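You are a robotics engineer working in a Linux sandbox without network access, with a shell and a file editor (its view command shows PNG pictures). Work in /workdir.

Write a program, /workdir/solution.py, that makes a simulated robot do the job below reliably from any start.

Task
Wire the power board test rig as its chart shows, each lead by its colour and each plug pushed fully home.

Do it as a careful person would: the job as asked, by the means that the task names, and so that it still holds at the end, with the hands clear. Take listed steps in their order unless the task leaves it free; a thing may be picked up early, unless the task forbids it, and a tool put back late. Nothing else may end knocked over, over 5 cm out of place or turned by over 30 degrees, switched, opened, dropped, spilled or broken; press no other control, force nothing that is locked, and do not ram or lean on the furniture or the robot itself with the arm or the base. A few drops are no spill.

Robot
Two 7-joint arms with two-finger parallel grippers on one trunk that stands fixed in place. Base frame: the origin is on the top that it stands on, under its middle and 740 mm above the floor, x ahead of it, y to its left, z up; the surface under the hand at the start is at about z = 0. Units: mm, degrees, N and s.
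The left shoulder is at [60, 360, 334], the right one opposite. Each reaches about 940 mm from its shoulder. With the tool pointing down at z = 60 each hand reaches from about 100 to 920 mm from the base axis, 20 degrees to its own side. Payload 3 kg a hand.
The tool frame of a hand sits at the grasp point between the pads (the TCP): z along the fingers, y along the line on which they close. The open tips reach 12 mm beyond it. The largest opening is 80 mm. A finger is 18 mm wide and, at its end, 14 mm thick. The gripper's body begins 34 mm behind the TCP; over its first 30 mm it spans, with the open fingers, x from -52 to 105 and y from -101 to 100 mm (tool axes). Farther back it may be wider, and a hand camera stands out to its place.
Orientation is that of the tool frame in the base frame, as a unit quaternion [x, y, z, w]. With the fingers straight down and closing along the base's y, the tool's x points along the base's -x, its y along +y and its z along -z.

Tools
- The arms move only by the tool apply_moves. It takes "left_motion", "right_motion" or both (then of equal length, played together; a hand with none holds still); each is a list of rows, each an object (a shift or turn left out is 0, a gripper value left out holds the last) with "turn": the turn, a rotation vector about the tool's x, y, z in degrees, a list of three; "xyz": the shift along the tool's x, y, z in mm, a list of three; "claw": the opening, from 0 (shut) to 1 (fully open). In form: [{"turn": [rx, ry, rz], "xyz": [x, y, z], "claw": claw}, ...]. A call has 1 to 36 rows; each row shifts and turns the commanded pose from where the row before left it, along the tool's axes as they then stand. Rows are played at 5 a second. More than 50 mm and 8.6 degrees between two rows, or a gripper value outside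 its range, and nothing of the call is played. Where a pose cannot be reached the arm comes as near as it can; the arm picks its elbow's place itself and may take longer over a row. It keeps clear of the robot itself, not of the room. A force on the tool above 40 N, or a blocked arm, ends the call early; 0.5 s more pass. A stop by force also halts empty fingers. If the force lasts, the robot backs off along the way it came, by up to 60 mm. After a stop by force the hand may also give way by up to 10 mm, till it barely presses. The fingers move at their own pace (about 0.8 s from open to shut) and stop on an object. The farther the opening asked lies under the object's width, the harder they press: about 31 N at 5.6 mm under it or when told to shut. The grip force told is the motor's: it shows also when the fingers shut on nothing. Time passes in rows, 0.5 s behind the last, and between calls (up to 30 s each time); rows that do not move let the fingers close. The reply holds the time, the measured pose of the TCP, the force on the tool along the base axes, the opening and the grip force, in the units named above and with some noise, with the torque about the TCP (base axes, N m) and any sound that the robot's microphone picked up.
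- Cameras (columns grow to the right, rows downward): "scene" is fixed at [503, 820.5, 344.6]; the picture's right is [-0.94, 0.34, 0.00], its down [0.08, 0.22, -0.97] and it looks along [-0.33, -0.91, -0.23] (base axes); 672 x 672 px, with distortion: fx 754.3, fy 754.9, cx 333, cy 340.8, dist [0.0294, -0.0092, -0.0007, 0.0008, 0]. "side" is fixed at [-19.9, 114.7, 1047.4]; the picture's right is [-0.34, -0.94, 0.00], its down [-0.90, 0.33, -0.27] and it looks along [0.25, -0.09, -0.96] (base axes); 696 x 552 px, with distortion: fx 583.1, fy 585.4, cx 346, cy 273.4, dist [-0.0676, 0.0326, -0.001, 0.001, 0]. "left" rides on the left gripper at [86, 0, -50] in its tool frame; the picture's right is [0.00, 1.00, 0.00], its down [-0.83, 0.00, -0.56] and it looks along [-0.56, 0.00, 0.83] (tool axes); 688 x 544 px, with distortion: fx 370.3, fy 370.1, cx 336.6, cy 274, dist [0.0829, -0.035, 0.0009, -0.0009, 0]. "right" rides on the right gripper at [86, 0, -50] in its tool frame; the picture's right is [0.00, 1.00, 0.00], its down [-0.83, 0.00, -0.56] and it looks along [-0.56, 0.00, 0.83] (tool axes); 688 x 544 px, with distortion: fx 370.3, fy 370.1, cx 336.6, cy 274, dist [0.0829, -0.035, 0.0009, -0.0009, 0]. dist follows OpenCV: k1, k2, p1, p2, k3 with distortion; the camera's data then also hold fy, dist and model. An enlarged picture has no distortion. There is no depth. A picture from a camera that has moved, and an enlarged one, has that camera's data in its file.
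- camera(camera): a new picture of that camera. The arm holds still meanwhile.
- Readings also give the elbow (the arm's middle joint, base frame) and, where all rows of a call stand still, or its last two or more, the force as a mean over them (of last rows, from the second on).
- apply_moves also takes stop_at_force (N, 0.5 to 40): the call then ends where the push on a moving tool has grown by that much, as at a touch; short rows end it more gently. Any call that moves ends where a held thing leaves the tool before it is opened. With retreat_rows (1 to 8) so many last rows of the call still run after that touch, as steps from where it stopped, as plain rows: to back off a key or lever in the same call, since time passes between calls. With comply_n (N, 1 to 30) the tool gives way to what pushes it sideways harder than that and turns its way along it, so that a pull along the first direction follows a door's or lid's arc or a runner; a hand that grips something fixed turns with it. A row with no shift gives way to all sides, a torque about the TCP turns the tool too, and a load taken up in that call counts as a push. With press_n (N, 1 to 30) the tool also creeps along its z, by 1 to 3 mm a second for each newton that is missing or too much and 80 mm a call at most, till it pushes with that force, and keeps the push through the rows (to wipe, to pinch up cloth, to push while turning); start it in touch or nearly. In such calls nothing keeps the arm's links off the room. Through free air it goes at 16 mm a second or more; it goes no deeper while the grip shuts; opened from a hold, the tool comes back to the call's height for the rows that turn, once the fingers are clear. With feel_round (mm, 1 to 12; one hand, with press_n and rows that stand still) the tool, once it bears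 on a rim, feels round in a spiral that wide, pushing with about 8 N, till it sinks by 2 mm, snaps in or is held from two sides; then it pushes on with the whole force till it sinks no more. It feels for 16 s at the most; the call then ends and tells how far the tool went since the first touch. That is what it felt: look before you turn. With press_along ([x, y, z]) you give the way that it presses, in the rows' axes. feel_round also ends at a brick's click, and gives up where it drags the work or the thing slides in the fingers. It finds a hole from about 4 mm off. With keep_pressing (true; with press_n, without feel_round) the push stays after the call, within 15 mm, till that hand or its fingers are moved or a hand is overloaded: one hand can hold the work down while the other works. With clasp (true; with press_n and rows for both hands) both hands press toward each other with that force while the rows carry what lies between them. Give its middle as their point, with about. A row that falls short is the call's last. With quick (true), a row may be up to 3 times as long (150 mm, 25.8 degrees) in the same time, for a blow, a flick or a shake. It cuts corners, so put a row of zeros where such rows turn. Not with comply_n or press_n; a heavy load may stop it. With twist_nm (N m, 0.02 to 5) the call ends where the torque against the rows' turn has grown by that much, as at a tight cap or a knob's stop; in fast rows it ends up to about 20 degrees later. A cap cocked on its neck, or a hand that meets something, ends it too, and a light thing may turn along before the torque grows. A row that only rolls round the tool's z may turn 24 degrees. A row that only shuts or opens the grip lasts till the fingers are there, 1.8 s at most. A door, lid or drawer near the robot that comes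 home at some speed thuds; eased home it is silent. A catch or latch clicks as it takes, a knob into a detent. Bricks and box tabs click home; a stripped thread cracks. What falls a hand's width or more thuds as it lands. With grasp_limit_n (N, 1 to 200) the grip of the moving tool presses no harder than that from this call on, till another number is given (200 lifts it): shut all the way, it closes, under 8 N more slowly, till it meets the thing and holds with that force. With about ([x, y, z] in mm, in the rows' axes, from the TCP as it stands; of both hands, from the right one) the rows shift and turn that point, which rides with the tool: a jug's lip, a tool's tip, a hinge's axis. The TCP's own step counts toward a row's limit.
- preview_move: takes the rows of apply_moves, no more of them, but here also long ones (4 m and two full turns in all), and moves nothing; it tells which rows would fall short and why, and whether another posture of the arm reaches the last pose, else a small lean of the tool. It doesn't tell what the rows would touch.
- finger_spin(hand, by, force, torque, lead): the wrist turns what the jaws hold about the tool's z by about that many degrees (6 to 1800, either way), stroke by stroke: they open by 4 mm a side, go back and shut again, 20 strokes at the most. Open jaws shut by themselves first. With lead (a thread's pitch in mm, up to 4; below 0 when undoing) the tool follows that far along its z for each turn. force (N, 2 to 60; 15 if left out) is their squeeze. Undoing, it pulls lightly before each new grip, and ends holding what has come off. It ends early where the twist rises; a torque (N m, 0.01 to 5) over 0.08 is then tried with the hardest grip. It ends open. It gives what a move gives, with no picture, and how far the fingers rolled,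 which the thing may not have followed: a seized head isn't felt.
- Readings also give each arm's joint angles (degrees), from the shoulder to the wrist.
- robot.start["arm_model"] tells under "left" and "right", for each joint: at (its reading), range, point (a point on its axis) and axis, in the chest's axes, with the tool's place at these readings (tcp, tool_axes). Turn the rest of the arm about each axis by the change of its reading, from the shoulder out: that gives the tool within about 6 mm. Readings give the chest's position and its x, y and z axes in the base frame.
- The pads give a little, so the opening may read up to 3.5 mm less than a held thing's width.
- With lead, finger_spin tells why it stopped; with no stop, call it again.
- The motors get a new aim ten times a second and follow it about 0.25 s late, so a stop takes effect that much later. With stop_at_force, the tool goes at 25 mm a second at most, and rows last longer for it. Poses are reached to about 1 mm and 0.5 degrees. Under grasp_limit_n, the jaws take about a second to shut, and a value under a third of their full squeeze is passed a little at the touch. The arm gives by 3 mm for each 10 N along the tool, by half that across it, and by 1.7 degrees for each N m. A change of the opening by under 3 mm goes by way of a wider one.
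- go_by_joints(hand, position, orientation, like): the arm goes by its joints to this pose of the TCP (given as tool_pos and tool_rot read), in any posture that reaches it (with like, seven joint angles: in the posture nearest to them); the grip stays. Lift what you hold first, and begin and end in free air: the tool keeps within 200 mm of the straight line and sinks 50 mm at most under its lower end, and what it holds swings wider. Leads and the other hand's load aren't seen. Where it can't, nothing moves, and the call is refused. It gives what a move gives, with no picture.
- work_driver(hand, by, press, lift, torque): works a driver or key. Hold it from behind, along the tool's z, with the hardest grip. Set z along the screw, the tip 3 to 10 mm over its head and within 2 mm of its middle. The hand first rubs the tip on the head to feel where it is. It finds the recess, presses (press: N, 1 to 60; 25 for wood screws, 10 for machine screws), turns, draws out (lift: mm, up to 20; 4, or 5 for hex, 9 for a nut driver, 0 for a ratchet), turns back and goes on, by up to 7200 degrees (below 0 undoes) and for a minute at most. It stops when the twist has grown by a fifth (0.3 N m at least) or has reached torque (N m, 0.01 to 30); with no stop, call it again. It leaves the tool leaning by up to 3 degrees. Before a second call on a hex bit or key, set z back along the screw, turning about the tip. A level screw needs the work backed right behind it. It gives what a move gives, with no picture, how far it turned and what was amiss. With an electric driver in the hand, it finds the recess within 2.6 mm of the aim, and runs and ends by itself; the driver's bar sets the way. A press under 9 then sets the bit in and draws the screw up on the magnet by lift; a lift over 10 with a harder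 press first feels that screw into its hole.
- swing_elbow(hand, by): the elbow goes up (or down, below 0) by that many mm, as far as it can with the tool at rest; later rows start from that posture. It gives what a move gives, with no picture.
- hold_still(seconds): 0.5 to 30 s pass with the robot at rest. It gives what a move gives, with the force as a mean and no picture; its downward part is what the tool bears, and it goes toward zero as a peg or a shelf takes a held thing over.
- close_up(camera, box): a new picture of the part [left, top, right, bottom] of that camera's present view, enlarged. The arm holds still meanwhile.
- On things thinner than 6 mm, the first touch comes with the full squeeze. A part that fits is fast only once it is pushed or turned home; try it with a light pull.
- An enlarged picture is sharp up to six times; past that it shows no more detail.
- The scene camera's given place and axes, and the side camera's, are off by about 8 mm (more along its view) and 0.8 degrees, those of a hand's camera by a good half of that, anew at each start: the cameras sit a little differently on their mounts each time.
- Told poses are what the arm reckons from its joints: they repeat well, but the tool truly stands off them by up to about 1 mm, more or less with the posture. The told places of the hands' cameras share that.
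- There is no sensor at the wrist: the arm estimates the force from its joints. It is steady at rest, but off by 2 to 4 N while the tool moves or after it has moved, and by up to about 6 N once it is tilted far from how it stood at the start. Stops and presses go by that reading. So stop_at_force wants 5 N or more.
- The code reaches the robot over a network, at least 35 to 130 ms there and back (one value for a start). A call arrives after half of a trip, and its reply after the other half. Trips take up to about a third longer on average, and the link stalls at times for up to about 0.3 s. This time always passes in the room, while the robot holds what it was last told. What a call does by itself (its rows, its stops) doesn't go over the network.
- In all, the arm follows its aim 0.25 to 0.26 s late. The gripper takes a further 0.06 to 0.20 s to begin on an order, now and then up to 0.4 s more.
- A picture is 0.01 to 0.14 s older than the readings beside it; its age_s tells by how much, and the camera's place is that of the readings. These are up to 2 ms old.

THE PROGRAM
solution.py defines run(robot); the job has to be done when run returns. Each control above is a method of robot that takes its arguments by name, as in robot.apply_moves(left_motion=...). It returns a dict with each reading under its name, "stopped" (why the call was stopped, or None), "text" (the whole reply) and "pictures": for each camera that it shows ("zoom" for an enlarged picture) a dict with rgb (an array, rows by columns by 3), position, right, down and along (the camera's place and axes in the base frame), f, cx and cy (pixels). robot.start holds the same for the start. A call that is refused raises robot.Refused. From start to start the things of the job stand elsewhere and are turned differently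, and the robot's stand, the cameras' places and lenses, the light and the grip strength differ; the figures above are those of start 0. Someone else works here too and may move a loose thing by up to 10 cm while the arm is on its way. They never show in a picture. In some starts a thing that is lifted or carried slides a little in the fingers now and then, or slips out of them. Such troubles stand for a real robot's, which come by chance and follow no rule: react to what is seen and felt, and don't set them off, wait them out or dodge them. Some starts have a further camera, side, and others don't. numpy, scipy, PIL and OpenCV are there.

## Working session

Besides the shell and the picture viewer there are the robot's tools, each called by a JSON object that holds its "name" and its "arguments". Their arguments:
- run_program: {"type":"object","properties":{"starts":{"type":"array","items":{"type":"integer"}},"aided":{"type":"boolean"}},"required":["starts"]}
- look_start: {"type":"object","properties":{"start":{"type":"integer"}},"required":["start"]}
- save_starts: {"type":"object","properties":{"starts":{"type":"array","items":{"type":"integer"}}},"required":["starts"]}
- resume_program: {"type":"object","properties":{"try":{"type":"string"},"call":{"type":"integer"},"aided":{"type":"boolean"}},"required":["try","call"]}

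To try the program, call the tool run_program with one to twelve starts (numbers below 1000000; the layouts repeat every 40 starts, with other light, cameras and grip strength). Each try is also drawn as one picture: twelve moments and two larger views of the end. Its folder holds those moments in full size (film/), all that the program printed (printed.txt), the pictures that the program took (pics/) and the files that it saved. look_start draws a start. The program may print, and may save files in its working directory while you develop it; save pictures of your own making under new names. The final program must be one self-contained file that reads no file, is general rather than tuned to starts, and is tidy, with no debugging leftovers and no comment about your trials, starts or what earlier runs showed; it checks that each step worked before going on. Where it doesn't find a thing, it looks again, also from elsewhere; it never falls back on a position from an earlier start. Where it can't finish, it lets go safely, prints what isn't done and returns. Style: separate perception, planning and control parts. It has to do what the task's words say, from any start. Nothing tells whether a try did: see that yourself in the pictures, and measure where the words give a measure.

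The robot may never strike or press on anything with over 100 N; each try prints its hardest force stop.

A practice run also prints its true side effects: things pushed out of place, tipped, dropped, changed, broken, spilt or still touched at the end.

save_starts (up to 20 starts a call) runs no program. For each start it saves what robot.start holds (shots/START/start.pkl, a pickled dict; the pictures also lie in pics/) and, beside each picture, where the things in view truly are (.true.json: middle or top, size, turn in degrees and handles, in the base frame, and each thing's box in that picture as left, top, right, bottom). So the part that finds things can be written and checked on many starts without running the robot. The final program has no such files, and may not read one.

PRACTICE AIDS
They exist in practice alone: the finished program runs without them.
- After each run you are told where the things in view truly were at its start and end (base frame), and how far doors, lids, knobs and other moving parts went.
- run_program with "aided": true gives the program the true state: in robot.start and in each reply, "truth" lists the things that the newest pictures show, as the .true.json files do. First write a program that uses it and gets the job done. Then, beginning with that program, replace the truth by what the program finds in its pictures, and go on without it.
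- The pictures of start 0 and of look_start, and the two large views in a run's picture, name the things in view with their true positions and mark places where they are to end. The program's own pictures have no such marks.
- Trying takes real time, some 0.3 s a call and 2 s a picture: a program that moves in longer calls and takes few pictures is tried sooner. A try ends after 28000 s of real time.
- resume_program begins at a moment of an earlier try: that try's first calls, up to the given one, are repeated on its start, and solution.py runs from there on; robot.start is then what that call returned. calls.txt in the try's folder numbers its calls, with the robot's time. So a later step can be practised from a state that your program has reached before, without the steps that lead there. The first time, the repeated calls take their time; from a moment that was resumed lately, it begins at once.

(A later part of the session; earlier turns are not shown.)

```bash
cd /workdir; cat src/h_routes.py; cat src/g_arm.py
```

```text
# ---- Routes --------------------------------------------------------------------------
# A tool pose is written as a key: x, y, z, heading, lean. The heading is the compass direction
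# of the hand's camera side. With a lean over 0 that side is low and the fingers point away from it.

SAFE = 0.35                                     # the least safety that a route may have
HOVER_Z = ARCH_TOP + 35


def key_at(position, heading, lean):
    x, y, z = np.moveaxis(np.asarray(position, float), -1, 0)
    return np.stack(np.broadcast_arrays(x, y, z, heading, lean), -1)


def shifted(key, shift):
    return key + np.concatenate([shift, np.zeros(np.shape(shift)[:-1] + (2,))], -1)


def hover(key):
    """The key straight above, clear of all cables. The hand comes and goes that way, so that it hooks none."""
    return shifted(key, np.multiply.outer(HOVER_Z - key[..., 2], UP))


def attitude(key):
    key = np.asarray(key, float)
    return Rotation.from_euler("ZY", key[..., 3:], degrees=True).as_matrix() @ axes_from(-UP, X_AXIS)


def trace(route, length=30.0, angle=7.5):
    """Splits a route (keys along the first axis, possibly in batches) into short steps."""
    steps = []
    for start, end in zip(route[:-1], route[1:]):
        change = end - start
        count = max(np.linalg.norm(change[..., :3], axis=-1).max(initial=0) / length,
                    np.linalg.norm(change[..., 3:], axis=-1).max(initial=0) / angle)
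        count = max(1, int(np.ceil(count)))
        steps += [start + change * k / count for k in range(1, count + 1)]
    return steps


def rehearse(room, arm, q, route, length=35.0):
    """Plays routes from the postures q, one of each per row. Gives the least safety met, and the last postures."""
    q = np.array(np.atleast_2d(q), float)
    route = [np.broadcast_to(key, (len(q), 5)) for key in route]
    least = np.ones(len(q))
    for key in trace(route, length, length / 4):
        alive = np.flatnonzero(least > 0)
        if not len(alive):
            break
        moved, error = arm.solve(q[alive], key[alive, :3], attitude(key[alive]), steps=3)
        swing = np.abs(moved - q[alive]).max(1)
        least[alive] = np.min([least[alive], room.safety(arm, moved), (45 - swing) / 15, 2 - error], 0)
        q[alive] = moved
    return least, q


def roomy_steps(room, arm, start, change):
    """The steps of a change of key that an arm has room for from where it is, with its fingers clear of the ground."""
    def headroom(key):
        return key[2] - (25 if key[0] < room.front_x - 28 else PANEL_Z + 27)

    steps, q = [start], room.resting[arm.name]
    needed = min(SAFE, room.safety(arm, q)[0] - 0.05)
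    for key in trace([start, start + change], 5.0, 4.0):
        safety, q = rehearse(room, arm, q, [steps[-1], key])
        if safety[0] < needed or headroom(key) < min(0, headroom(start) - 0.1):
            break
        steps.append(key)
    return steps[1:]


def safe_postures(room, arm, key, in_transit=True):
    """Postures at a key, with their safety; those that are like the arm's present one come first."""
    present = room.resting[arm.name]
    nearest, error = arm.solve(present, key[:3], attitude(key), steps=20)
    q = np.concatenate([nearest[error < 0.5], arm.postures(key[:3], attitude(key))])
    if not len(q):
        return q, np.zeros(0)
    safety = room.safety(arm, q, in_transit)
    order = np.argsort(np.abs(q - present).sum(1) / 600 - safety)
    order = order[safety[order] > SAFE]
    return q[order], safety[order]


def find_way(room, arm, goal, wanted):
    """Postures through which the empty hand can go to the goal with the wanted safety, or None."""
    start = room.resting[arm.name]
    needed = min(wanted, room.safety(arm, goal, True)[0] - 0.1)
    lacks = {aloft: max(0.0, needed + 0.1 - room.safety(arm, start, aloft)[0]) for aloft in (True, False)}

    def clear(a, b):
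        """A start that lacks room is put up with, but less and less as the arm leaves it."""
        q = np.linspace(a, b, 2 + int(np.abs(b - a).max() / 4))
        grace = np.clip(1.2 - np.abs(q - start).max(1) / 40, 0, 1)
        return all(np.all(room.safety(arm, q, aloft) >= needed - grace * lack)
                   for aloft, lack in lacks.items() if aloft or lacks[True] > 0)

    if clear(start, goal):
        return [goal]
    random = np.random.default_rng(0)
    trees = ([(start, None)], [(goal, None)])
    for attempt in range(1500):
        grown, other = trees[attempt % 2], trees[1 - attempt % 2]
        aim = start + (goal - start) * random.random(7) + random.normal(0, 15 + attempt / 25, 7)
        parent = min(grown, key=lambda node: np.sum((node[0] - aim) ** 2))
        aim = parent[0] + (aim - parent[0]) * min(1, 60 / np.abs(aim - parent[0]).max())
        if not clear(parent[0], aim):
            continue
        grown.append((aim, parent))
        mate = min(other, key=lambda node: np.sum((node[0] - aim) ** 2))
        if clear(aim, mate[0]):
            way = branch(grown[-1])[::-1] + branch(mate)
            return shortened(way if attempt % 2 == 0 else way[::-1], clear)[1:]
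    return None


def branch(node):
    return [node[0]] + (branch(node[1]) if node[1] else [])


def shortened(way, clear):
    for far in range(len(way) - 1, 0, -1):
        if far == 1 or clear(way[0], way[far]):
            return [way[0]] + shortened(way[far:], clear)
    return way


def viewpoint(target, heading, lean, distance):
    """The key from which the hand's camera looks at a target."""
    axes = attitude(key_at(target, heading, lean))
    return key_at(target - axes @ (CAMERA_AT + distance * CAMERA_AXES[:, 2]), heading, lean)


# ======================================================================================
# Planning
# ======================================================================================

# ---- The arms and the room -----------------------------------------------------------

# Spheres (x, y, z, radius) in the tool frame that cover the wrist, the hand and its camera.
WRIST_SPHERES = [(0, 0, -242, 52), (0, 0, -197, 50), (0, 0, -160, 46), (0, 0, -125, 46), (0, 62, -122, 30)]
HAND_SPHERES = ([(0, y, -78, 30) for y in (-75, -38, 0, 38, 75)]
                + [(x, y, -43, 9) for x in (-12, 12) for y in np.linspace(-93, 93, 11)]
                + [(-47, y, z, 6) for y in (-11, 11) for z in (-50, -76)]
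                + [(89, 0, -66, 19), (58, 0, -80, 10)])
FINGER_SPHERES = [(x, side * y, z, 3) for x in (-6, 6) for side in (-1, 1) for y, z in ((19, 2), (29, -27))]
TOOL_SPHERES = np.array(WRIST_SPHERES + HAND_SPHERES + FINGER_SPHERES, float)
SHOULDER, UPPER_ARM, FOREARM, WRIST = slice(0, 2), slice(0, 5), slice(7, 11), slice(13, 20)     # of Arm.spheres
HAND = slice(-len(HAND_SPHERES + FINGER_SPHERES), None)
BASE_BERTH = 27.0                               # the robot keeps each arm this much farther from the other's base


class Arm:
    """Kinematics of one arm. Postures q come in arrays with one row of joint angles each."""

    def __init__(self, name, start):
        model, chest, chest_axes = start["arm_model"][name], start["chest position"], np.array(start["chest axes"])
        self.name = name
        self.limits = np.array(model["range"], float)
        self.reference = np.array(model["at"], float)
        self.points = np.array(model["point"]) @ chest_axes + chest
        self.axes = unit(np.array(model["axis"]) @ chest_axes)
        self.tcp = np.array(model["tcp"]) @ chest_axes + chest
        self.tool = Rotation.from_matrix((np.array(model["tool_axes"]) @ chest_axes).T).as_matrix()
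        self.skew = np.array([np.cross(np.eye(3), axis) for axis in self.axes])

    def frames(self, q):
        """The tool's place and axes, and each joint's point and axis."""
        angle = np.radians(np.atleast_2d(q) - self.reference)[..., None, None]
        joints = np.eye(3) + np.sin(angle) * self.skew + (1 - np.cos(angle)) * (self.skew @ self.skew)
        turned = np.broadcast_to(np.eye(3), (len(angle), 3, 3))
        shift = np.zeros((len(angle), 3))
        points, axes = [], []
        for j in range(7):
            points.append(turned @ self.points[j] + shift)
            axes.append(turned @ self.axes[j])
            turned = turned @ joints[:, j]
            shift = points[-1] - turned @ self.points[j]
        return turned @ self.tcp + shift, turned @ self.tool, np.stack(points, 1), np.stack(axes, 1)

    def solve(self, q, position, axes=None, steps=4):
        """Moves the joints as little as possible to a tool pose, as the robot's own control does.

        Without axes only the place is held. Also returns what is left of the error, in mm.
        """
        lever = 300.0
        q = np.array(np.atleast_2d(q), float)
        for _ in range(steps):
            at, tool, points, joint_axes = self.frames(q)
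            error = (position - at) / lever
            jacobian = np.cross(joint_axes, at[:, None] - points) / lever
            if axes is not None:
                twist = Rotation.from_matrix(axes @ tool.transpose(0, 2, 1)).as_rotvec()
                error = np.concatenate([error, twist], 1)
                jacobian = np.concatenate([jacobian, joint_axes], 2)
            normal = jacobian.transpose(0, 2, 1) @ jacobian + 1e-4 * np.eye(error.shape[1])
            change = (jacobian @ np.linalg.solve(normal, error[..., None]))[..., 0]
            change *= np.minimum(1, 0.5 / np.maximum(np.abs(change).max(1, keepdims=True), 1e-9))
            q = np.clip(q + np.degrees(change), *self.limits.T)
        return q, np.linalg.norm(error, axis=1) * lever

    def postures(self, position, axes, tries=120):
        """A spread of the ordinary postures that reach a tool pose: none with the shoulder turned over."""
        seeds = np.random.default_rng(0).uniform((-90, -30, -90, 100, -150, -10, -190), (90, 60, 90, 165, 150, 110, 100),
                                                 (tries, 7))
        q, error = self.solve(seeds, position, axes, steps=22)
        q = q[(error < 0.5) & np.all(np.abs(q[:, :3]) < (125, 75, 125), 1)]
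        return q[np.unique(np.round(q / 14), axis=0, return_index=True)[1]]

    def joint_margin(self, q):
        return np.minimum(q - self.limits[:, 0], self.limits[:, 1] - q).min(-1)

    def base_distance(self, points):
        foot = self.points[0] * (1, 1, 0)
        return reduce(np.minimum, [segment_distance(points, foot, self.points[0]) - 66,
                                   segment_distance(points, foot - 95 * X_AXIS + 50 * UP, foot) - 74,
                                   box_distance(points, foot - (160, 97, 50), foot + (40, 97, 30))])

    def spheres(self, q):
        at, tool, points, axes = self.frames(q)
        shoulder, elbow, wrist = points[:, 1], points[:, 3], points[:, 5]
        forearm = axes[:, 4] * np.sign(np.sum(axes[:, 4] * (wrist - elbow), 1))[:, None]
        links = [(shoulder + k * axes[:, 1], 62) for k in (-60, 60)]
        links += [(shoulder + k * (points[:, 2] - shoulder), 62) for k in (0.35, 0.6, 0.85)]
        links += [(elbow + k * axes[:, 3], 58) for k in (-50, 50)]
        links += [(wrist - k * forearm, 60) for k in (370, 300, 230)]
        links += [(wrist - k * forearm + side * axes[:, 5], 38) for k, side in ((170, 60), (115, 78), (65, 85))]
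        links += [(wrist + 65 * axes[:, 5], 55), (wrist, 55)]
        centres = np.concatenate([np.stack([centre for centre, _ in links], 1),
                                  at[:, None] + TOOL_SPHERES[:, :3] @ tool.transpose(0, 2, 1)], 1)
        return centres, np.concatenate([[radius for _, radius in links], TOOL_SPHERES[:, 3]])


def box_distance(points, low, high):
    x, y, z = (np.maximum(low[k] - points[..., k], points[..., k] - high[k]) for k in range(3))
    outside = np.sqrt(np.maximum(x, 0) ** 2 + np.maximum(y, 0) ** 2 + np.maximum(z, 0) ** 2)
    return outside + np.minimum(np.maximum(np.maximum(x, y), z), 0)


def segment_distance(points, start, end):
    offset, span = points - np.asarray(start, float), np.subtract(end, start, dtype=float)
    along = np.clip(offset @ span / (span @ span), 0, 1)
    return np.sqrt((offset - along[..., None] * span) ** 2 @ np.ones(3))


def trunk_distance(points):
    """The distance to the robot's trunk, with its bracket and its camera post."""
    return reduce(np.minimum, [segment_distance(points, (0, 0, -50), (0, 0, 20)) - 62,
                               box_distance(points, (-106, -28, 60), (88, 28, 117)),
                               segment_distance(points, (-9, 0, 107), (-200, 0, 1020)) - 25])


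def sphere_gaps(centres, radii, other_centres, other_radii):
    """For each sphere, the gap to the nearest of the others."""
    square = (np.sum(centres ** 2, -1)[..., None] + np.sum(other_centres ** 2, -1)[..., None, :]
              - 2 * centres @ np.swapaxes(other_centres, -1, -2))
    return (np.sqrt(np.maximum(square, 0)) - other_radii).min(-1) - radii


class Room:
    """What the arms must keep clear of. The rig's parts are placed from its sockets."""

    def __init__(self, arms):
        self.arms = arms
        self.resting = {}                       # each arm's posture while the other one works
        self.plugged = []                       # the sockets that hold a plug
        self.row_x, self.left_y, self.right_y = 300.0, 400.0, -230.0    # a wide berth till the rig is seen

    def place_rig(self, sockets):
        self.row_x, self.left_y, self.right_y = sockets[:, 0].mean(), sockets[:, 1].max() + 33, sockets[:, 1].min() - 31

    @property
    def front_x(self):
        return self.row_x - 19

    def case_distance(self, points):
        return box_distance(points, (self.front_x, self.right_y, -99), (self.row_x + 108, self.left_y, PANEL_Z))

    def furniture_distance(self, points, in_transit):
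        x, z = points[..., 0] - self.row_x, points[..., 2]
        displays = np.maximum(
            box_distance(points, (self.row_x + 55, self.right_y, 0), (self.row_x + 108, self.left_y, 100)),
            (55 - x) * 0.84 + (z - PANEL_Z) * 0.54)
        chart = np.maximum((122 - x) * 0.955 + z * 0.296, z - 275)
        gaps = [z, self.case_distance(points), displays, chart, 320 - x, points[..., 1] - (self.right_y - 290)]
        for socket in self.plugged:
            gaps.append(segment_distance(points, socket, socket + 34 * UP) - PLUG_RADIUS)
        if in_transit:
            gaps.append(z - ARCH_TOP)
        return reduce(np.minimum, gaps)

    def robot_distance(self, points, berth=0.0):
        bases = [arm.base_distance(points) - berth for arm in self.arms.values()]
        return reduce(np.minimum, bases, trunk_distance(points))

    def solid_distance(self, points):
        """The distance to the fixed things that can hide a part of the table."""
        return np.minimum(self.case_distance(points), self.robot_distance(points))

    def robot_gaps(self, arm, centres, radii):
        """Each sphere's gap to the trunk, to both arms' bases, to the other arm and to its own arm."""
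        other = self.arms[other_hand(arm.name)]
        other_centres, other_radii = other.spheres(self.resting[other.name])
        gaps = reduce(np.minimum, [trunk_distance(centres) - radii, other.base_distance(centres) - radii - BASE_BERTH,
                                   sphere_gaps(centres, radii, other_centres[0], other_radii) - 10])
        gaps[:, FOREARM.start:] = np.minimum(gaps, arm.base_distance(centres) - radii)[:, FOREARM.start:]
        for part, own in ((slice(WRIST.start, None), UPPER_ARM), (HAND, slice(FOREARM.start, WRIST.start))):
            gaps[:, part] = np.minimum(gaps[:, part], sphere_gaps(centres[:, part], radii[part],
                                                                  centres[:, own], radii[own]))
        return gaps

    def furniture_safety(self, centres, radii, in_transit):
        wanted = np.full(len(radii), 30.0)
        wanted[HAND] = 20.0 if in_transit else 6.0
        return ((self.furniture_distance(centres, in_transit) - radii) / wanted).min(1)

    def safety(self, arm, q, in_transit=False):
        """1 where a posture has ample room in every respect, down to 0 at a touch or a joint's limit."""
        q = np.atleast_2d(q)
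        centres, radii = arm.spheres(q)
        body = self.robot_gaps(arm, centres, radii).min(1)
        inside = -box_distance(centres[:, -1], (-100, -600, -100), (700, 600, 650))
        furniture = self.furniture_safety(centres[:, SHOULDER.stop:], radii[SHOULDER.stop:], in_transit)
        return np.min([furniture, (body - 6) / 24, inside / 30, arm.joint_margin(q) / 10, np.ones(len(q))], 0)

    def tool_safety(self, keys):
        """The same for the tool alone at an array of keys, whichever arm is to take them."""
        flat = np.reshape(keys, (-1, 5))
        centres, radii = flat[:, None, :3] + TOOL_SPHERES[:, :3] @ attitude(flat).transpose(0, 2, 1), TOOL_SPHERES[:, 3]
        body = (self.robot_distance(centres, BASE_BERTH) - radii).min(1)
        return np.minimum(self.furniture_safety(centres, radii, False), (body - 6) / 24).reshape(np.shape(keys)[:-1])
```

```bash
cd /workdir; cat src/j_shifts.py; cat src/k_choice.py
```

```text
# ---- Bringing a plug out into the open -----------------------------------------------
# A plug that lies too near an instrument, a plugged socket or the robot is first moved: the hand
# drags it by its cable, or rakes it away from the instruments with shut fingers.

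@dataclass
class Stroke:
    """A way to move a plug, with a choice of level shifts for the hand and the merit of each."""
    kind: str                                   # "drag" or "rake"
    hold: Rod
    grasp: np.ndarray
    shifts: np.ndarray
    merits: np.ndarray


def drag_shifts(shift):
    return [20 * UP, shift + 20 * UP, shift + 6 * UP]


def stroke_keys(kind, grasp, shift):
    return [shifted(grasp, step) for step in (drag_shifts(shift) if kind == "drag" else [shift])]


def towed(plug, leash, path):
    """Where a plug comes to lie when a point of its cable, leash mm away, is led along a path."""
    place, direction = plug.point(BARREL_LENGTH / 2), plug.direction
    for point in path:
        offset = (place - point) * (1, 1, 0)
        pulled = np.maximum(np.linalg.norm(offset, axis=-1, keepdims=True) - leash, 0)
        place, direction = place - pulled * unit(offset), unit(direction + pulled / 15 * unit(offset))
    return Plug(place + BARREL_LENGTH / 2 * direction, direction)


def cramp(arm, points):
    """How cramped an arm is at points near its own base: 0 is not at all, from 1 on it cannot work there."""
    return np.clip((310 - np.linalg.norm((points - arm.points[0])[..., :2], axis=-1)) / 45, 0, 1.5)


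def finishing_trouble(room, plug, tether):
    """How hard it will be to take a lead's second plug to its socket: 0 is not at all, from 1 on it can't be done.

    The hand has to turn as the cable unwinds. The arm on the first plug's side can turn far, the other only a little.
    """
    if tether.goal is None:
        return 0.0
    side, towards = np.sign((tether.anchor - tether.goal)[1]), bearing(tether.anchor - plug.front)
    turn = 180 - side * (towards - wrapped(towards - bearing(-plug.direction)))
    return np.min([cramp(arm, plug.point(GRASP_BACK)) + cramp(arm, tether.goal - 70 * X_AXIS)
                   + np.maximum(turn - (220 if HANDS[name] == side else 40), 0) / 50
                   for name, arm in room.arms.items()], 0)


def comfort(room, plug, tether):
    """How surely plugs that lie about so can be plugged in: 1 at best, 0 or less where they can't."""
    errors = np.array([(0, 0, 0, 0, 0), (8, 15, 0, 15, 0), (8, -15, 0, -15, 0),
                       (-12, 15, 0, -15, 0), (-12, -15, 0, 15, 0)])
    roomy = np.clip(room.tool_safety(plug_grasp(plug, 0.0)[..., None, :] + errors) / 0.8, 0, 1).mean(-1)
    remote = 1.5 * np.maximum(160 - plug.front[..., 0], 0) + np.maximum(np.abs(plug.front[..., 1]) - 280, 0)
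    return roomy - remote / 200 - 0.5 * finishing_trouble(room, plug, tether)


def outlook(room, survey, colour, plug, tether):
    """How well it would be for plugs to lie so."""
    hindrance = survey.hindrance(colour, plug.point(GRASP_BACK), bearing(plug.direction))
    return comfort(room, plug, tether) - 0.3 * hindrance.clip(max=1) + (150 - np.abs(plug.front[..., 1])) / 2500


def rod_grasp(rod, heading, lean):
    return grasp_key(rod.middle, heading, lean, min(rod.middle[2], 10.0))


def drags(room, survey, colour, plug, holds, tether):
    """The ways to drag a plug by one of some holds."""
    shifts = (np.array([30, 55, 80, 110, 145])[:, None, None] * compass(np.arange(0, 360, 20))).reshape(-1, 3)
    side, skew, lean = (values.ravel() for values in np.meshgrid((0, 180), (0, -35, 35), (0.0, 15, -15, -30, -45)))
    for hold in holds:
        leash = np.linalg.norm(hold.middle - plug.point(BARREL_LENGTH / 2))
        ends = hold.middle + shifts
        moved = towed(plug, leash, [hold.middle + share * shifts for share in np.linspace(0, 1, 7)])
        if leash < 45:
            moved = Plug(plug.front + shifts, np.broadcast_to(plug.direction, shifts.shape))
        merits = (outlook(room, survey, colour, moved, tether) - survey.hindrance(colour, hold.middle, hold.heading)
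                  - (leash + np.linalg.norm(shifts, axis=1)) / 700)
        allowed = ((ends[:, 0] < room.front_x - 35) & (ends[:, 1] < max(hold.middle[1], room.left_y))
                   & tether.allows(np.broadcast_arrays(plug.front, moved.front)))
        best = np.argsort(-merits)
        best = best[allowed[best]][:12]
        grasps = rod_grasp(hold, hold.heading + side + skew, lean)
        safety = np.where((skew == 0) | (hold.middle[0] < room.front_x - 60), room.tool_safety(grasps), 0)
        awkward = 0.3 * np.maximum(0.8 - safety, 0) + np.abs(lean) / 300 + np.abs(skew) / 200
        for k in np.flatnonzero(safety > SAFE) if len(best) else []:
            yield Stroke("drag", hold, grasps[k], shifts[best], merits[best] - awkward[k])


def rake_key(room, barrel, lean):
    """The key at which shut fingers come down between a barrel and the instruments, or on it if the gap is too small."""
    behind = barrel.middle[0] + barrel.radius + 12 + 15 * abs(compass(barrel.heading)[0])
    return grasp_key(np.array([min(behind, room.front_x - 11.5), barrel.middle[1], 1.2]), 180.0, lean, 0.0)


def rakes(room, survey, colour, plug, tether):
    """The ways to rake a plug that lies along the instruments away from them. What it meets is swept along."""
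    if abs(plug.direction[0]) > 0.8 or plug.front[0] < room.front_x - 120:
        return
    barrel = barrel_of(plug)
    shifts = -np.arange(15.0, 125, 10)[:, None] * X_AXIS
    moved = Plug(plug.front + shifts, np.broadcast_to(np.sign(plug.direction[1]) * Y_AXIS, shifts.shape))
    swept = np.maximum.accumulate(survey.hindrance(colour, moved.point(GRASP_BACK), bearing(moved.direction)))
    at_stake = 0.4 + 0.5 * max(comfort(room, plug, tether), 0)
    merits = comfort(room, moved, tether) - at_stake * swept.clip(max=1) + shifts[:, 0] / 400
    for lean in (0.0, 10.0, 20.0):
        grasp = rake_key(room, barrel, lean)
        slack = (barrel.middle[0] + PLUG_RADIUS + 9 - grasp[0]) * X_AXIS
        if room.tool_safety(grasp) > SAFE:
            yield Stroke("rake", barrel, grasp, shifts + slack,
                         merits - 0.3 * survey.hindrance(colour, grasp[:3], 180.0) - lean / 300)


def plan_stroke(room, stroke, arms):
    """The best plan for a stroke, or None."""
    approach, plans = approach_keys(room, stroke.grasp), []
    for arm in arms:
        arrivals, safety, ends = arrivals_for(room, arm, approach)
        if len(arrivals):
            start, shift = np.indices((min(len(arrivals), 4), len(stroke.shifts))).reshape(2, -1)
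            onward = stroke_keys(stroke.kind, stroke.grasp, stroke.shifts[shift])
            safety = np.minimum(safety[start], rehearse(room, arm, ends[start], [stroke.grasp, *onward, hover(onward[-1])])[0])
            merits = np.where(safety > SAFE, stroke.merits[shift] + 0.3 * (safety - 0.8), -np.inf)
            best = np.argmax(merits)
            if safety[best] > SAFE:
                onward = stroke_keys(stroke.kind, stroke.grasp, stroke.shifts[shift[best]])
                plans.append(Plan(arm.name, arrivals[start[best]], approach, onward, merits[best]))
    return max(plans, key=lambda plan: plan.merit, default=None)


# ---- What to do next -----------------------------------------------------------------

FAIR_MERIT = 0.3                                # an errand under this waits while there is a better one
HOME_GAP = 1.1                                  # a plug that stands no prouder than this is home
MOST_PUSHES = 6                                 # for one plug


@dataclass
class Errand:
    kind: str                                   # "plug", "drag", "rake", "fetch" or "unplug"
    colour: str
    plug: Plug                                  # the plug that it is for
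    plan: Plan
    merit: float
    socket: int = None
    tether: Tether = None
    hold: Rod = None


class Progress:
    """What the job knows of the rig, what is done and what has been tried."""

    def __init__(self, sockets, wiring):
        self.sockets, self.wiring = sockets, wiring
        self.seated = set()                             # the sockets that hold their plug
        self.used = set()                               # the sockets that have ever held it
        self.gaps = {}                                  # how proud those plugs stand that are not in doubt
        self.pushes = Counter()                         # how often each socket's plug has been pushed again
        self.shifts = Counter()                         # how often each lead has been shifted to no avail so far
        self.lengths = dict.fromkeys(COLOURS, 0.0)      # the greatest span that each lead has shown
        self.tried = []                                 # kind, colour, hand and place of the errands so far

    def free(self, colour):
        return [k for k in self.wiring[colour] if k not in self.seated]

    def taken(self, colour):
        return [k for k in self.wiring[colour] if k in self.seated]

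    def set_seated(self, k, seated):
        self.seated = self.seated | {k} if seated else self.seated - {k}
        self.used |= self.seated
        for colour in COLOURS:
            if k in self.wiring[colour]:
                self.shifts[colour] = 0

    def in_doubt(self):
        return sorted(self.seated - set(self.gaps))

    def to_push(self):
        return [k for k, gap in self.gaps.items() if gap > HOME_GAP and self.pushes[k] < MOST_PUSHES]

    def note(self, errand):
        self.shifts[errand.colour] += errand.hold is not None
        place = errand.hold.middle if errand.hold else errand.plug.point(GRASP_BACK)
        self.tried.append((errand.kind, errand.colour, errand.plan.hand, place))

    def tries(self, kind, colour, place, hand=None):
        """How often much the same has been tried before."""
        return sum((kind, colour) == past[:2] and hand in (None, past[2]) and np.linalg.norm((place - past[3])[:2]) < 14
                   for past in self.tried)

    def count(self, kind, colour):
        return sum((kind, colour) == past[:2] for past in self.tried)

    def tether(self, colour):
        """What holds back the loose plug of a lead whose other plug is home."""
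        home = self.taken(colour)
        if not home:
            return Tether(np.zeros(3))
        first, goal = self.sockets[home + self.free(colour)]
        return Tether(first + 40 * UP, max(self.lengths[colour] - 95, np.linalg.norm(first - goal) + 70), goal=goal)

    def report(self):
        lacking = [f"the {colour} plug of socket {k + 1} from the left is "
                   + ("not seen to be home" if k in self.seated else "not in")
                   for colour in COLOURS for k in self.wiring[colour] if self.gaps.get(k, np.inf) > HOME_GAP]
        return f"Not done: {'; '.join(lacking)}." if lacking else "The rig is wired as its chart shows."


class Chooser:
    """Picks the next errand from a survey."""

    def __init__(self, room, progress, survey):
        self.room, self.progress, self.survey = room, progress, survey
        self.loose = {colour: sorted(survey.plugs[colour][:len(progress.free(colour))], key=lambda plug: -plug.front[1])
                      for colour in COLOURS if progress.free(colour)}
        for colour, plugs in self.loose.items():
            if len(plugs) == 2:
                span = np.linalg.norm(plugs[0].front - plugs[1].front)
                progress.lengths[colour] = max(progress.lengths[colour], span)

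    def all_in_view(self, colour):
        return len(self.loose[colour]) == len(self.progress.free(colour))

    def urgency(self, colour):
        """A lead that is begun comes first; then those that lie on top, and of them the one nearest the instruments."""
        plugs = self.loose[colour]
        if not self.all_in_view(colour):
            return -1.0
        if len(plugs) == 1:
            return 3.0
        return self.survey.lies_on_top(colour, plugs) + np.mean([plug.front[0] for plug in plugs]) / 300

    def arms_for(self, kind, colour, place):
        """The arms that have failed least at this."""
        tries = {name: self.progress.tries(kind, colour, place, name) for name in HANDS}
        return [self.room.arms[name] for name in HANDS if tries[name] == min(tries.values())]

    def sequel(self, colour, place, socket, other, goal):
        """How well it will go with the other plug, once the first has gone from a place to a socket: 0 at best."""
        other = towed(other, self.progress.lengths[colour] - 95, [*np.linspace(place, socket - 75 * X_AXIS, 8), socket])
        finisher = self.room.arms["left" if socket[1] > goal[1] else "right"]
        return (0.8 * (comfort(self.room, other, Tether(socket)) - 1) - cramp(finisher, goal - 70 * X_AXIS).clip(max=1)
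                - 0.2 * finishing_trouble(self.room, other, Tether(socket, goal=goal)).clip(max=1))

    def plugging(self, colour):
        """The best way to plug in one of a lead's loose plugs, or None."""
        plugs, free, errands = self.loose[colour], self.progress.free(colour), []
        sockets = self.progress.sockets[free]
        for n, plug in enumerate(plugs):
            place = plug.point(GRASP_BACK)
            for m, socket in enumerate(sockets):
                tether = self.progress.tether(colour)
                merit = (1 - self.survey.hindrance(colour, place, bearing(plug.direction))
                         - 0.45 * self.progress.tries("plug", colour, place) - np.linalg.norm(socket - place) / 3000)
                if not self.all_in_view(colour):
                    merit -= 0.9
                if len(plugs) == 2:
                    tether = Tether(plugs[1 - n].front)
                    merit += self.sequel(colour, place, socket, plugs[1 - n], sockets[1 - m]) - 0.3 * (n != m)
                tether.curl = self.survey.curl(colour, plug, tether.anchor)
                errands.append(Errand("plug", colour, plug, None, merit, free[m], tether))
        for errand in sorted(errands, key=lambda errand: -errand.merit):
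            errand.plan = plan_plugging(self.room, errand.plug, self.progress.sockets[errand.socket], errand.tether,
                                        self.arms_for("plug", colour, errand.plug.point(GRASP_BACK)))
            if errand.plan:
                return errand
        return None

    def holds(self, colour, plug, shown):
        """Places on the cable to drag a plug by. Near a socket the cable rises from the table."""
        taken = self.progress.sockets[self.progress.taken(colour)]
        return [hold for hold in self.survey.cable_holds(colour, shown)
                if 45 < np.linalg.norm(hold.middle - plug.front) < 240
                and np.all(np.linalg.norm(taken - hold.middle, axis=1) > 140)]

    def shifting(self, colour, plug):
        """The best way to bring a plug out into the open, or None."""
        holds = [barrel_of(plug), *self.holds(colour, plug, self.survey.trail(colour, plug, 16))]
        tether = self.progress.tether(colour)
        strokes = [*drags(self.room, self.survey, colour, plug, holds, tether),
                   *rakes(self.room, self.survey, colour, plug, tether)]
        return self.best_stroke(colour, plug, strokes)

    def fetching(self, colour):
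        """The best way to drag out a plug that is not in view and may lie on an instrument, or None."""
        shown = self.survey.maps[colour] > 0.45
        if not shown.any():
            return None
        socket = min(self.progress.sockets[self.progress.free(colour)],
                     key=lambda socket: np.linalg.norm(self.survey.grid[shown] - socket, axis=1).min())
        plug = Plug(np.append(socket[:2] + (20, 0), PLUG_RADIUS), X_AXIS)
        strokes = drags(self.room, self.survey, colour, plug, self.holds(colour, plug, shown), self.progress.tether(colour))
        errand = self.best_stroke(colour, plug, list(strokes))
        return errand and replace(errand, kind="fetch", merit=0.2 - 0.25 * self.progress.count("fetch", colour))

    def unplugging(self, colour):
        """The last resort for a lead that is begun: to take it out and lay it on the table afresh; or None."""
        for k in self.progress.taken(colour):
            socket, other = self.progress.sockets[[k, self.progress.free(colour)[0]]]
            plan = plan_unplugging(self.room, socket, other, self.arms_for("unplug", colour, socket))
            merit = -0.1 - 0.25 * self.progress.count("unplug", colour)
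            return plan and Errand("unplug", colour, Plug(socket, -UP), plan, merit, k)
        return None

    def best_stroke(self, colour, plug, strokes):
        futility = 0.08 * max(0, self.progress.shifts[colour] - 4)
        for stroke in strokes:
            tries = self.progress.tries(stroke.kind, colour, stroke.hold.middle)
            stroke.merits = stroke.merits - 0.4 * tries - futility
        best = None
        for stroke in sorted(strokes, key=lambda stroke: -stroke.merits.max())[:80]:
            if best and best.merit > stroke.merits.max() - 0.1:
                break
            plan = plan_stroke(self.room, stroke, self.arms_for(stroke.kind, colour, stroke.hold.middle))
            if plan and (not best or plan.merit > best.merit):
                best = Errand(stroke.kind, colour, plug, plan, plan.merit, hold=stroke.hold)
        return best

    def ease(self, colour, plug):
        """How readily a plug can be taken where it lies: 1 at best."""
        place = plug.point(GRASP_BACK)
        return (comfort(self.room, plug, self.progress.tether(colour)) - 0.45 * self.progress.tries("plug", colour, place)
                - self.survey.hindrance(colour, place, bearing(plug.direction)))

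    def errand_for(self, colour):
        """The next step for a lead: to plug it in if that looks well, else to shift its worse placed plug."""
        plugging = self.plugging(colour)
        if plugging and (plugging.merit > 0.55 or not self.all_in_view(colour)):
            return plugging
        for plug in sorted(self.loose[colour], key=lambda plug: self.ease(colour, plug)):
            wanted = not plugging or plugging.merit < 0 or self.ease(colour, plug) < 0.5
            shifting = wanted and self.shifting(colour, plug)
            if shifting and (not plugging or shifting.merit > plugging.merit):
                return shifting
        return plugging

    def next_errand(self):
        errands = []
        for colour in sorted(self.loose, key=self.urgency, reverse=True):
            errand = self.errand_for(colour)
            if errand and errand.merit > FAIR_MERIT:
                return errand
            errands.append(errand)
        errands += [self.fetching(colour) for colour in self.loose if not self.all_in_view(colour)]
        errands += [self.unplugging(colour) for colour in self.loose]
        return max(filter(None, errands), key=lambda errand: errand.merit, default=None)
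```

```bash
cd /workdir; cat src/m_control.py; cat src/n_skills.py
```

```text
# ======================================================================================
# Control
# ======================================================================================

class Setback(Exception):
    """A step did not work out; the job takes stock and tries again."""


def attempt(step, *arguments):
    """Gives what a step gives, or None after a setback."""
    try:
        return step(*arguments)
    except Setback as setback:
        print(f"Setback: {setback}.")
        return None


class Link:
    """The robot's controls, with its latest readings."""

    def __init__(self, robot):
        self.robot = robot
        self.readings = dict(robot.start)
        self.heard_pop = False                  # the sound of a plug that leaves its socket

    def call(self, control, **arguments):
        try:
            reply = getattr(self.robot, control)(**arguments)
        except self.robot.Refused as refusal:
            raise Setback(f"{control} was refused: {refusal}") from refusal
        self.readings.update(reply)
        self.heard_pop |= "pop" in str(reply.get("heard"))
        return reply


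class Hand:
    """One arm with its gripper and its camera."""

    def __init__(self, link, room, name):
        self.link, self.room, self.name = link, room, name
        self.arm = room.arms[name]
        self.mount = np.zeros(6)                # how its camera is off
        self.sockets = None                     # the sockets' places, as this arm reckons them
        room.resting[name] = self.reading("joint angles")

    def reading(self, what):
        return np.array(self.link.readings[f"{self.name}_{what}"], float)

    @property
    def position(self):
        return self.reading("tool_pos")

    @property
    def axes(self):
        return Rotation.from_quat(self.reading("tool_rot")).as_matrix()

    @property
    def key(self):
        axes = self.axes
        heading = bearing(axes[:, 1]) + 90
        return key_at(self.position, heading, np.degrees(np.arctan2(-axes[:, 2] @ compass(heading), -axes[2, 2])))

    @property
    def opening(self):
        return float(self.reading("opening"))

    def call(self, control, **arguments):
        reply = self.link.call(control, **arguments)
        self.room.resting[self.name] = self.reading("joint angles")
        return reply

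    def play(self, rows, **options):
        """Plays rows till one is stopped; gives the last reply."""
        for first in range(0, len(rows), 36):
            reply = self.call("apply_moves", **{f"{self.name}_motion": rows[first:first + 36]}, **options)
            if reply["stopped"]:
                break
        return reply

    def key_near(self, other):
        """The hand's key, with its heading written as near to that of another key as can be."""
        key = self.key
        key[3] = other[3] + wrapped(key[3] - other[3])
        return key

    def rows_along(self, route, length):
        position, axes = self.position, self.axes
        rows = []
        for key in trace([self.key_near(route[0]), *route], length):
            turned = Rotation.from_matrix(axes.T @ attitude(key)).as_rotvec(degrees=True)
            rows.append({"xyz": (axes.T @ (key[:3] - position)).tolist(), "turn": turned.tolist()})
            position, axes = key[:3], attitude(key)
        return rows

    def follow(self, *route, length=30.0, **options):
        """Takes the tool through the keys of a route, and makes sure that it got to the end."""
        reply = self.play(self.rows_along(route, length), **options)
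        if reply["stopped"]:
            raise Setback(f"the {self.name} hand was {reply['stopped']}")
        if np.linalg.norm(self.position - route[-1][:3]) > 8:
            raise Setback(f"the {self.name} hand fell short of its aim")

    def has_room(self, *route):
        """Whether there is room for a route that was worked out from a closer look."""
        route = [self.key_near(route[0]), *route]
        return rehearse(self.room, self.arm, self.room.resting[self.name], route, 10.0)[0][0] > 0.1

    def try_to_follow(self, *route, length, force):
        """Goes along a route till the hand meets that force; tells whether it got to the end."""
        return not self.play(self.rows_along(route, length), stop_at_force=force)["stopped"]

    def nudge(self, change, force):
        """Changes the hand's key as far as there is room; tells whether it did so without meeting that force."""
        steps = roomy_steps(self.room, self.arm, self.key, np.array(change, float))
        return len(steps) < 2 or self.try_to_follow(steps[-1], length=12, force=force)

    def travel(self, goal):
        """Takes the empty hand to a posture through free air."""
        way = find_way(self.room, self.arm, goal, 0.8) or find_way(self.room, self.arm, goal, 0.5)
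        if way is None:
            raise Setback(f"the {self.name} arm finds no way")
        for stop in way:
            start = self.room.resting[self.name]
            count = int(np.ceil(np.abs(stop - start).max() / 70))
            for q in np.linspace(start, stop, count + 1)[1:]:
                at, tool = self.arm.frames(q)[:2]
                reply = self.call("go_by_joints", hand=self.name, position=at[0].tolist(), like=q.tolist(),
                                  orientation=Rotation.from_matrix(tool[0]).as_quat().tolist())
                if reply["stopped"]:
                    raise Setback(f"the {self.name} hand was {reply['stopped']}")

    def travel_to(self, key):
        postures, _ = safe_postures(self.room, self.arm, key)
        if not len(postures):
            raise Setback(f"the {self.name} arm has no safe posture at {key.round()}")
        self.travel(postures[0])

    def open_to(self, width):
        self.play([{"claw": width / 80}])

    def grip(self, force):
        self.play([{"claw": 0.0}, {}], grasp_limit_n=force)

    def look(self):
        self.call("hold_still", seconds=0.5)    # the arm settles, and a picture is a little older than its pose
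        return View(self.link.call("camera", camera=self.name)["pictures"][self.name], self.mount)

    def look_enlarged(self, pixel):
        box = np.round([*(pixel - (60, 48)), *(pixel + (60, 48))]).astype(int).tolist()
        return View(self.link.call("close_up", camera=self.name, box=box)["pictures"]["zoom"], self.mount)


# ---- Taking hold and letting go ------------------------------------------------------

NARROW = 17.0                                   # the opening with which the fingers go down among the leads
FULL_GRIP, PIVOT_GRIP = 200.0, 10.0             # N
TUG, SNAG = 9.0, 18.0                           # N: a cable drawn taut; more than it takes to brush one aside
CLEAR_Z = 340.0                                 # a cable that hangs on the hand is taut by this height

# Changes of the hand's key that shed a cable. All cables end in the row of sockets, ahead of the robot.
SINK, EASE = (0, 0, -200, 0, 0), (0, 0, -30, 0, 0)
DUCK, GO_BACK = [SINK, (-85, 0, 0, 0, 0), SINK, (-45, 0, 0, 0, 0)], [EASE, (70, 0, 0, 0, 0)]
WAYS_OUT = [DUCK, GO_BACK, GO_BACK, [EASE, (0, 0, 0, 70, 0)], [EASE, (0, 0, 0, -140, 0)], [EASE, (0, 0, 0, 70, -35)],
            [EASE, (0, 0, 0, 0, 70)], [EASE, (0, 70, 0, 0, -35)], [EASE, (0, -140, 0, 0, 0)], DUCK, GO_BACK, GO_BACK]


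def look_closely(hand, plan, place):
    """Goes through the plan's two lookouts; gives what they show round a place, the nearer sight first."""
    grid = level_grid(place[0] + np.array([-70, 70]), place[1] + np.array([-70, 70]), place[2], MAP_STEP)
    hand.open_to(NARROW)
    hand.travel(plan.posture)
    first = hand.look()
    hand.follow(plan.approach[1])
    hand.follow(plan.approach[2], length=15, stop_at_force=SNAG)
    return [Sight(view, grid, hand.room.solid_distance) for view in (hand.look(), first)]


def roomy_grasp(hand, grasps, shifts=()):
    """The first of some grasps that the hand has room for, and for the shifts that are to follow."""
    for grasp in grasps:
        if hand.has_room(shifted(grasp, 60 * UP), grasp, *(shifted(grasp, shift) for shift in shifts)):
            return grasp
    raise Setback(f"the {hand.name} hand has too little room there")


def come_down(hand, key, force):
    """Lowers the fingers to a key; gives how far above it they met something."""
    hand.follow(shifted(key, 60 * UP), shifted(key, 18 * UP), length=8, stop_at_force=14)
    hand.try_to_follow(key, length=3, force=force)
    return hand.position[2] - key[2]


def holds(hand, widths=BARREL_WIDTHS):
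    return widths[0] < hand.opening < widths[1]


def make_sure_of_hold(hand, widths=BARREL_WIDTHS):
    if not holds(hand, widths):
        raise Setback(f"the fingers stand {hand.opening:.1f} mm apart, which is not what they should hold")


def take_hold(hand, grasp, widths):
    """Goes down to a grasp and shuts the fingers on something whose width lies in a range."""
    if come_down(hand, grasp, 14) > 5:
        raise Setback("the fingers came down on something")
    hand.grip(FULL_GRIP)
    make_sure_of_hold(hand, widths)


def withdraw(hand):
    """Lets go, and rises clear of the cables. Where one lies across the hand, it tries one way out after another."""
    def rise(force):
        return hand.nudge((0, 0, max(0.0, CLEAR_Z - hand.position[2]), 0, 0), force)

    hand.open_to(NARROW + 3)
    for way_out in WAYS_OUT:
        if rise(TUG):
            return
        for change in way_out:
            hand.nudge(change, TUG)
    if not rise(TUG) and not rise(35):
        raise Setback(f"the {hand.name} hand is caught")


# ---- Moving a plug on the table ------------------------------------------------------

def find_hold(hand, errand):
    sights = look_closely(hand, errand.plan, errand.hold.middle)
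    hold, clearness = fit_rod(sights, errand.colour, errand.hold)
    if clearness < 0.35:
        raise Setback(f"the {errand.colour} lead is not where it was seen")
    return hold


def drag(hand, errand):
    hold, plan = find_hold(hand, errand), errand.plan
    shift = (plan.onward[-1] - plan.grasp)[:3] * (1, 1, 0)
    headings = plan.grasp[3] + (hold.heading - errand.hold.heading) * np.array([1, 0])
    grasp = roomy_grasp(hand, [rod_grasp(hold, heading, plan.grasp[4]) for heading in headings], drag_shifts(shift))
    if abs(np.sin(np.radians(grasp[3] - hold.heading))) > 0.2:
        hand.open_to(26 + 2 * hold.radius)
    take_hold(hand, grasp, BARREL_WIDTHS if hold.radius == PLUG_RADIUS else CABLE_WIDTHS)
    hand.follow(*stroke_keys("drag", hand.key, shift), length=10, stop_at_force=12)


def rake(hand, errand):
    shift = (errand.plan.onward[-1] - errand.plan.grasp)[:3]
    grasp = roomy_grasp(hand, [rake_key(hand.room, find_hold(hand, errand), errand.plan.grasp[4])], [shift])
    hand.open_to(6)
    if come_down(hand, grasp, 6) > 13:
        raise Setback("the fingers came down on something")
    lower = (grasp[2] - hand.position[2]).clip(-2, 0) * UP
    hand.follow(shifted(hand.key, shift + lower), length=5, stop_at_force=SNAG)
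    hand.follow(shifted(hand.key, 25 * UP))


# ---- Plugging in ---------------------------------------------------------------------

def pick_up(hand, errand):
    """Takes the errand's plug off the table; gives it as it is held."""
    sights = look_closely(hand, errand.plan, errand.plug.front)
    near = [plug for plug in spot_plugs(sights[:1], errand.colour)
            if np.linalg.norm(plug.front - errand.plug.front) < 22 and plug.direction @ errand.plug.direction > 0.8]
    plug, quality = fit_plug(sights, errand.colour, (near + [errand.plug])[0])
    if quality < 0.45:
        raise Setback(f"the {errand.colour} plug is not where it was seen")
    lean, rise = errand.plan.grasp[4], np.degrees(np.arcsin(plug.direction[2]))
    grasps = [plug_grasp(plug, lean) for lean in (lean + max(rise, 0), lean, *GRASP_LEANS)]
    take_hold(hand, roomy_grasp(hand, grasps, [LIFT]), BARREL_WIDTHS)
    held = plug.in_frame(hand.position, hand.axes)
    return Plug(held.front * (1, 0, 1), unit(held.direction * (1, 0, 1)))


def carry(hand, held, socket, tether, passed):
    """Takes the held plug from the table to the wall before a socket, and notes the keys that it has passed."""
    lifted, onward = shifted(hand.key, LIFT), plugging_keys(held, socket)
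    hand.follow(lifted, length=10, stop_at_force=SNAG)
    passed.append(lifted)
    way = best_carry(hand.room, hand.arm, hand.room.resting[hand.name][None], lifted, onward, tether)
    if not way:
        raise Setback("there is no way to the socket from here")
    for key in way[1][1:]:
        make_sure_of_hold(hand)
        hand.follow(key, length=10, stop_at_force=SNAG)
        passed.append(key)
    hand.follow(passed[-1] + onward[1] - onward[0], length=10, stop_at_force=SNAG)
    make_sure_of_hold(hand)


def touch_wall(hand, held, wall):
    """Moves the pin up to the wall; gives the plug as that shows it to be held."""
    hinge, reach = hinge_of(held)
    direction = hand.axes @ held.direction

    def slid():
        return (wall[0] - (hand.position + hand.axes @ hinge)[0]) / direction[0] - reach - 1.5

    for _ in range(4):
        if slid() < -12:
            break
        if not hand.try_to_follow(shifted(hand.key, (slid() + 13) * X_AXIS), length=1.5, force=5) and slid() < 8:
            return Plug(held.front + slid() * held.direction, held.direction)
    raise Setback("the pin did not meet the instrument's front")


def stand_upright(hand, held, wall):
    """Rolls the held plug upright against the wall; gives it as then held."""
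    held = touch_wall(hand, held, wall)
    keys, upright = pivot_keys(held, wall, hand.key[3], 12)
    hand.grip(PIVOT_GRIP)
    hand.follow(*keys, length=2.5, stop_at_force=SNAG)
    hand.grip(FULL_GRIP)
    make_sure_of_hold(hand)
    return upright


def feel_into_hole(hand):
    """Feels for the hole under the held plug and pushes it in; tells whether it was heard to snap home."""
    reply = hand.play([{}] * 3, press_n=20, feel_round=6, press_along=(hand.axes.T @ -UP).tolist())
    return "snap" in str(reply.get("heard"))


def find_hole(hand, held, socket):
    """Takes the upright plug from the wall to the socket, and leaves it in the hole."""
    start = hand.key
    seated = seated_key(held, socket, start[3])
    poised = shifted(seated, (PIN_LENGTH + 3) * UP)
    if not hand.try_to_follow(*socket_route(start, seated), poised, length=6, force=13):
        hand.follow(*detour_route(start, seated), poised, length=6, stop_at_force=SNAG)
    make_sure_of_hold(hand)
    if not feel_into_hole(hand) and not -11 < hand.position[2] - seated[2] < PIN_LENGTH - 5:
        raise Setback("the pin did not find the hole")


def push_home(hand, socket):
    """Takes a new, square hold of a plug that stands in its socket, and pushes it down."""
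    grasp = standing_grasp(socket, hand.key[3])
    hand.open_to(NARROW)
    hand.try_to_follow(grasp, length=4, force=SNAG)
    hand.grip(FULL_GRIP)
    make_sure_of_hold(hand, (BARREL_WIDTHS[0], NARROW))
    hand.try_to_follow(shifted(grasp, -16 * UP), length=1.5, force=24)
    hand.open_to(NARROW + 3)
    hand.nudge((20, 0, 0, 0, 0), TUG)           # behind the plug, so that its cable is not lifted by a pad


def put_back(hand, passed):
    """Takes a held plug back through the keys that it came by, and sets it down."""
    if hand.position[0] > hand.room.front_x - 45:
        raised = shifted(hand.key, max(0.0, 105 - hand.position[2]) * UP - 4 * X_AXIS)
        hand.try_to_follow(raised, length=10, force=SNAG)
    for key in passed[:0:-1]:
        if not hand.try_to_follow(key, length=15, force=SNAG):
            break
    hand.try_to_follow(shifted(hand.key, (passed[0][2] + 4 - hand.position[2]) * UP), length=4, force=6)


def plug_in(hand, errand):
    """Leaves the errand's plug standing in its socket, and tells so."""
    socket = hand.sockets[errand.socket]
    held = pick_up(hand, errand)
    passed = [hand.key]
    try:
        carry(hand, held, socket, errand.tether, passed)
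        held = stand_upright(hand, held, socket - WALL_TO_SOCKET * X_AXIS)
        find_hole(hand, held, socket)
    except Setback:
        if holds(hand, (CABLE_WIDTHS[0], NARROW)):
            put_back(hand, passed)
        raise
    attempt(push_home, hand, socket)
    return True


def revisit(hand, posture, approach):
    """Brings the open fingers round a plug that stands in a socket, from the front."""
    hand.open_to(NARROW + 3)
    hand.travel(posture)
    hand.follow(*approach[1:], length=8, stop_at_force=SNAG)


def sweep_socket(hand, gap, way):
    """Draws out a plug that stands proud by gap, sweeps one way with its pin what lay under it, and puts it back."""
    hand.grip(FULL_GRIP)
    make_sure_of_hold(hand)
    drawn = shifted(hand.key, (PIN_LENGTH - gap + 1.5) * UP)
    hand.follow(drawn, length=4)
    for shifts in ([25 * UP, 25 * UP - 15 * way, -15 * way], [15 * way], [0 * way]):
        hand.try_to_follow(*shifted(drawn, np.array(shifts)), length=4, force=TUG)
    feel_into_hole(hand)


def push_again(hand, socket, gap, pushes):
    """Pushes home a plug that stands proud by gap. Where earlier pushes have not helped, a cable must lie under it."""
    approach = revisit_keys(socket)
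    arrivals = arrivals_for(hand.room, hand.arm, approach)[0]
    if not len(arrivals):
        raise Setback(f"the {hand.name} hand cannot get at that socket")
    revisit(hand, arrivals[0], approach)
    if pushes % 2 and gap > CABLE_RADIUS - 0.5:
        sweep_socket(hand, gap, compass(180.0 + 60 * (pushes - 1)))
    push_home(hand, socket)


def unplug(hand, errand):
    plan = errand.plan
    revisit(hand, plan.posture, plan.approach)
    hand.grip(FULL_GRIP)
    make_sure_of_hold(hand, (BARREL_WIDTHS[0], NARROW))
    hand.follow(plan.onward[0], length=4)
    hand.try_to_follow(*plan.onward[1:-1], length=10, force=SNAG)
    hand.try_to_follow(shifted(hand.key, (plan.onward[-1][2] - hand.position[2]) * UP), length=5, force=6)
```

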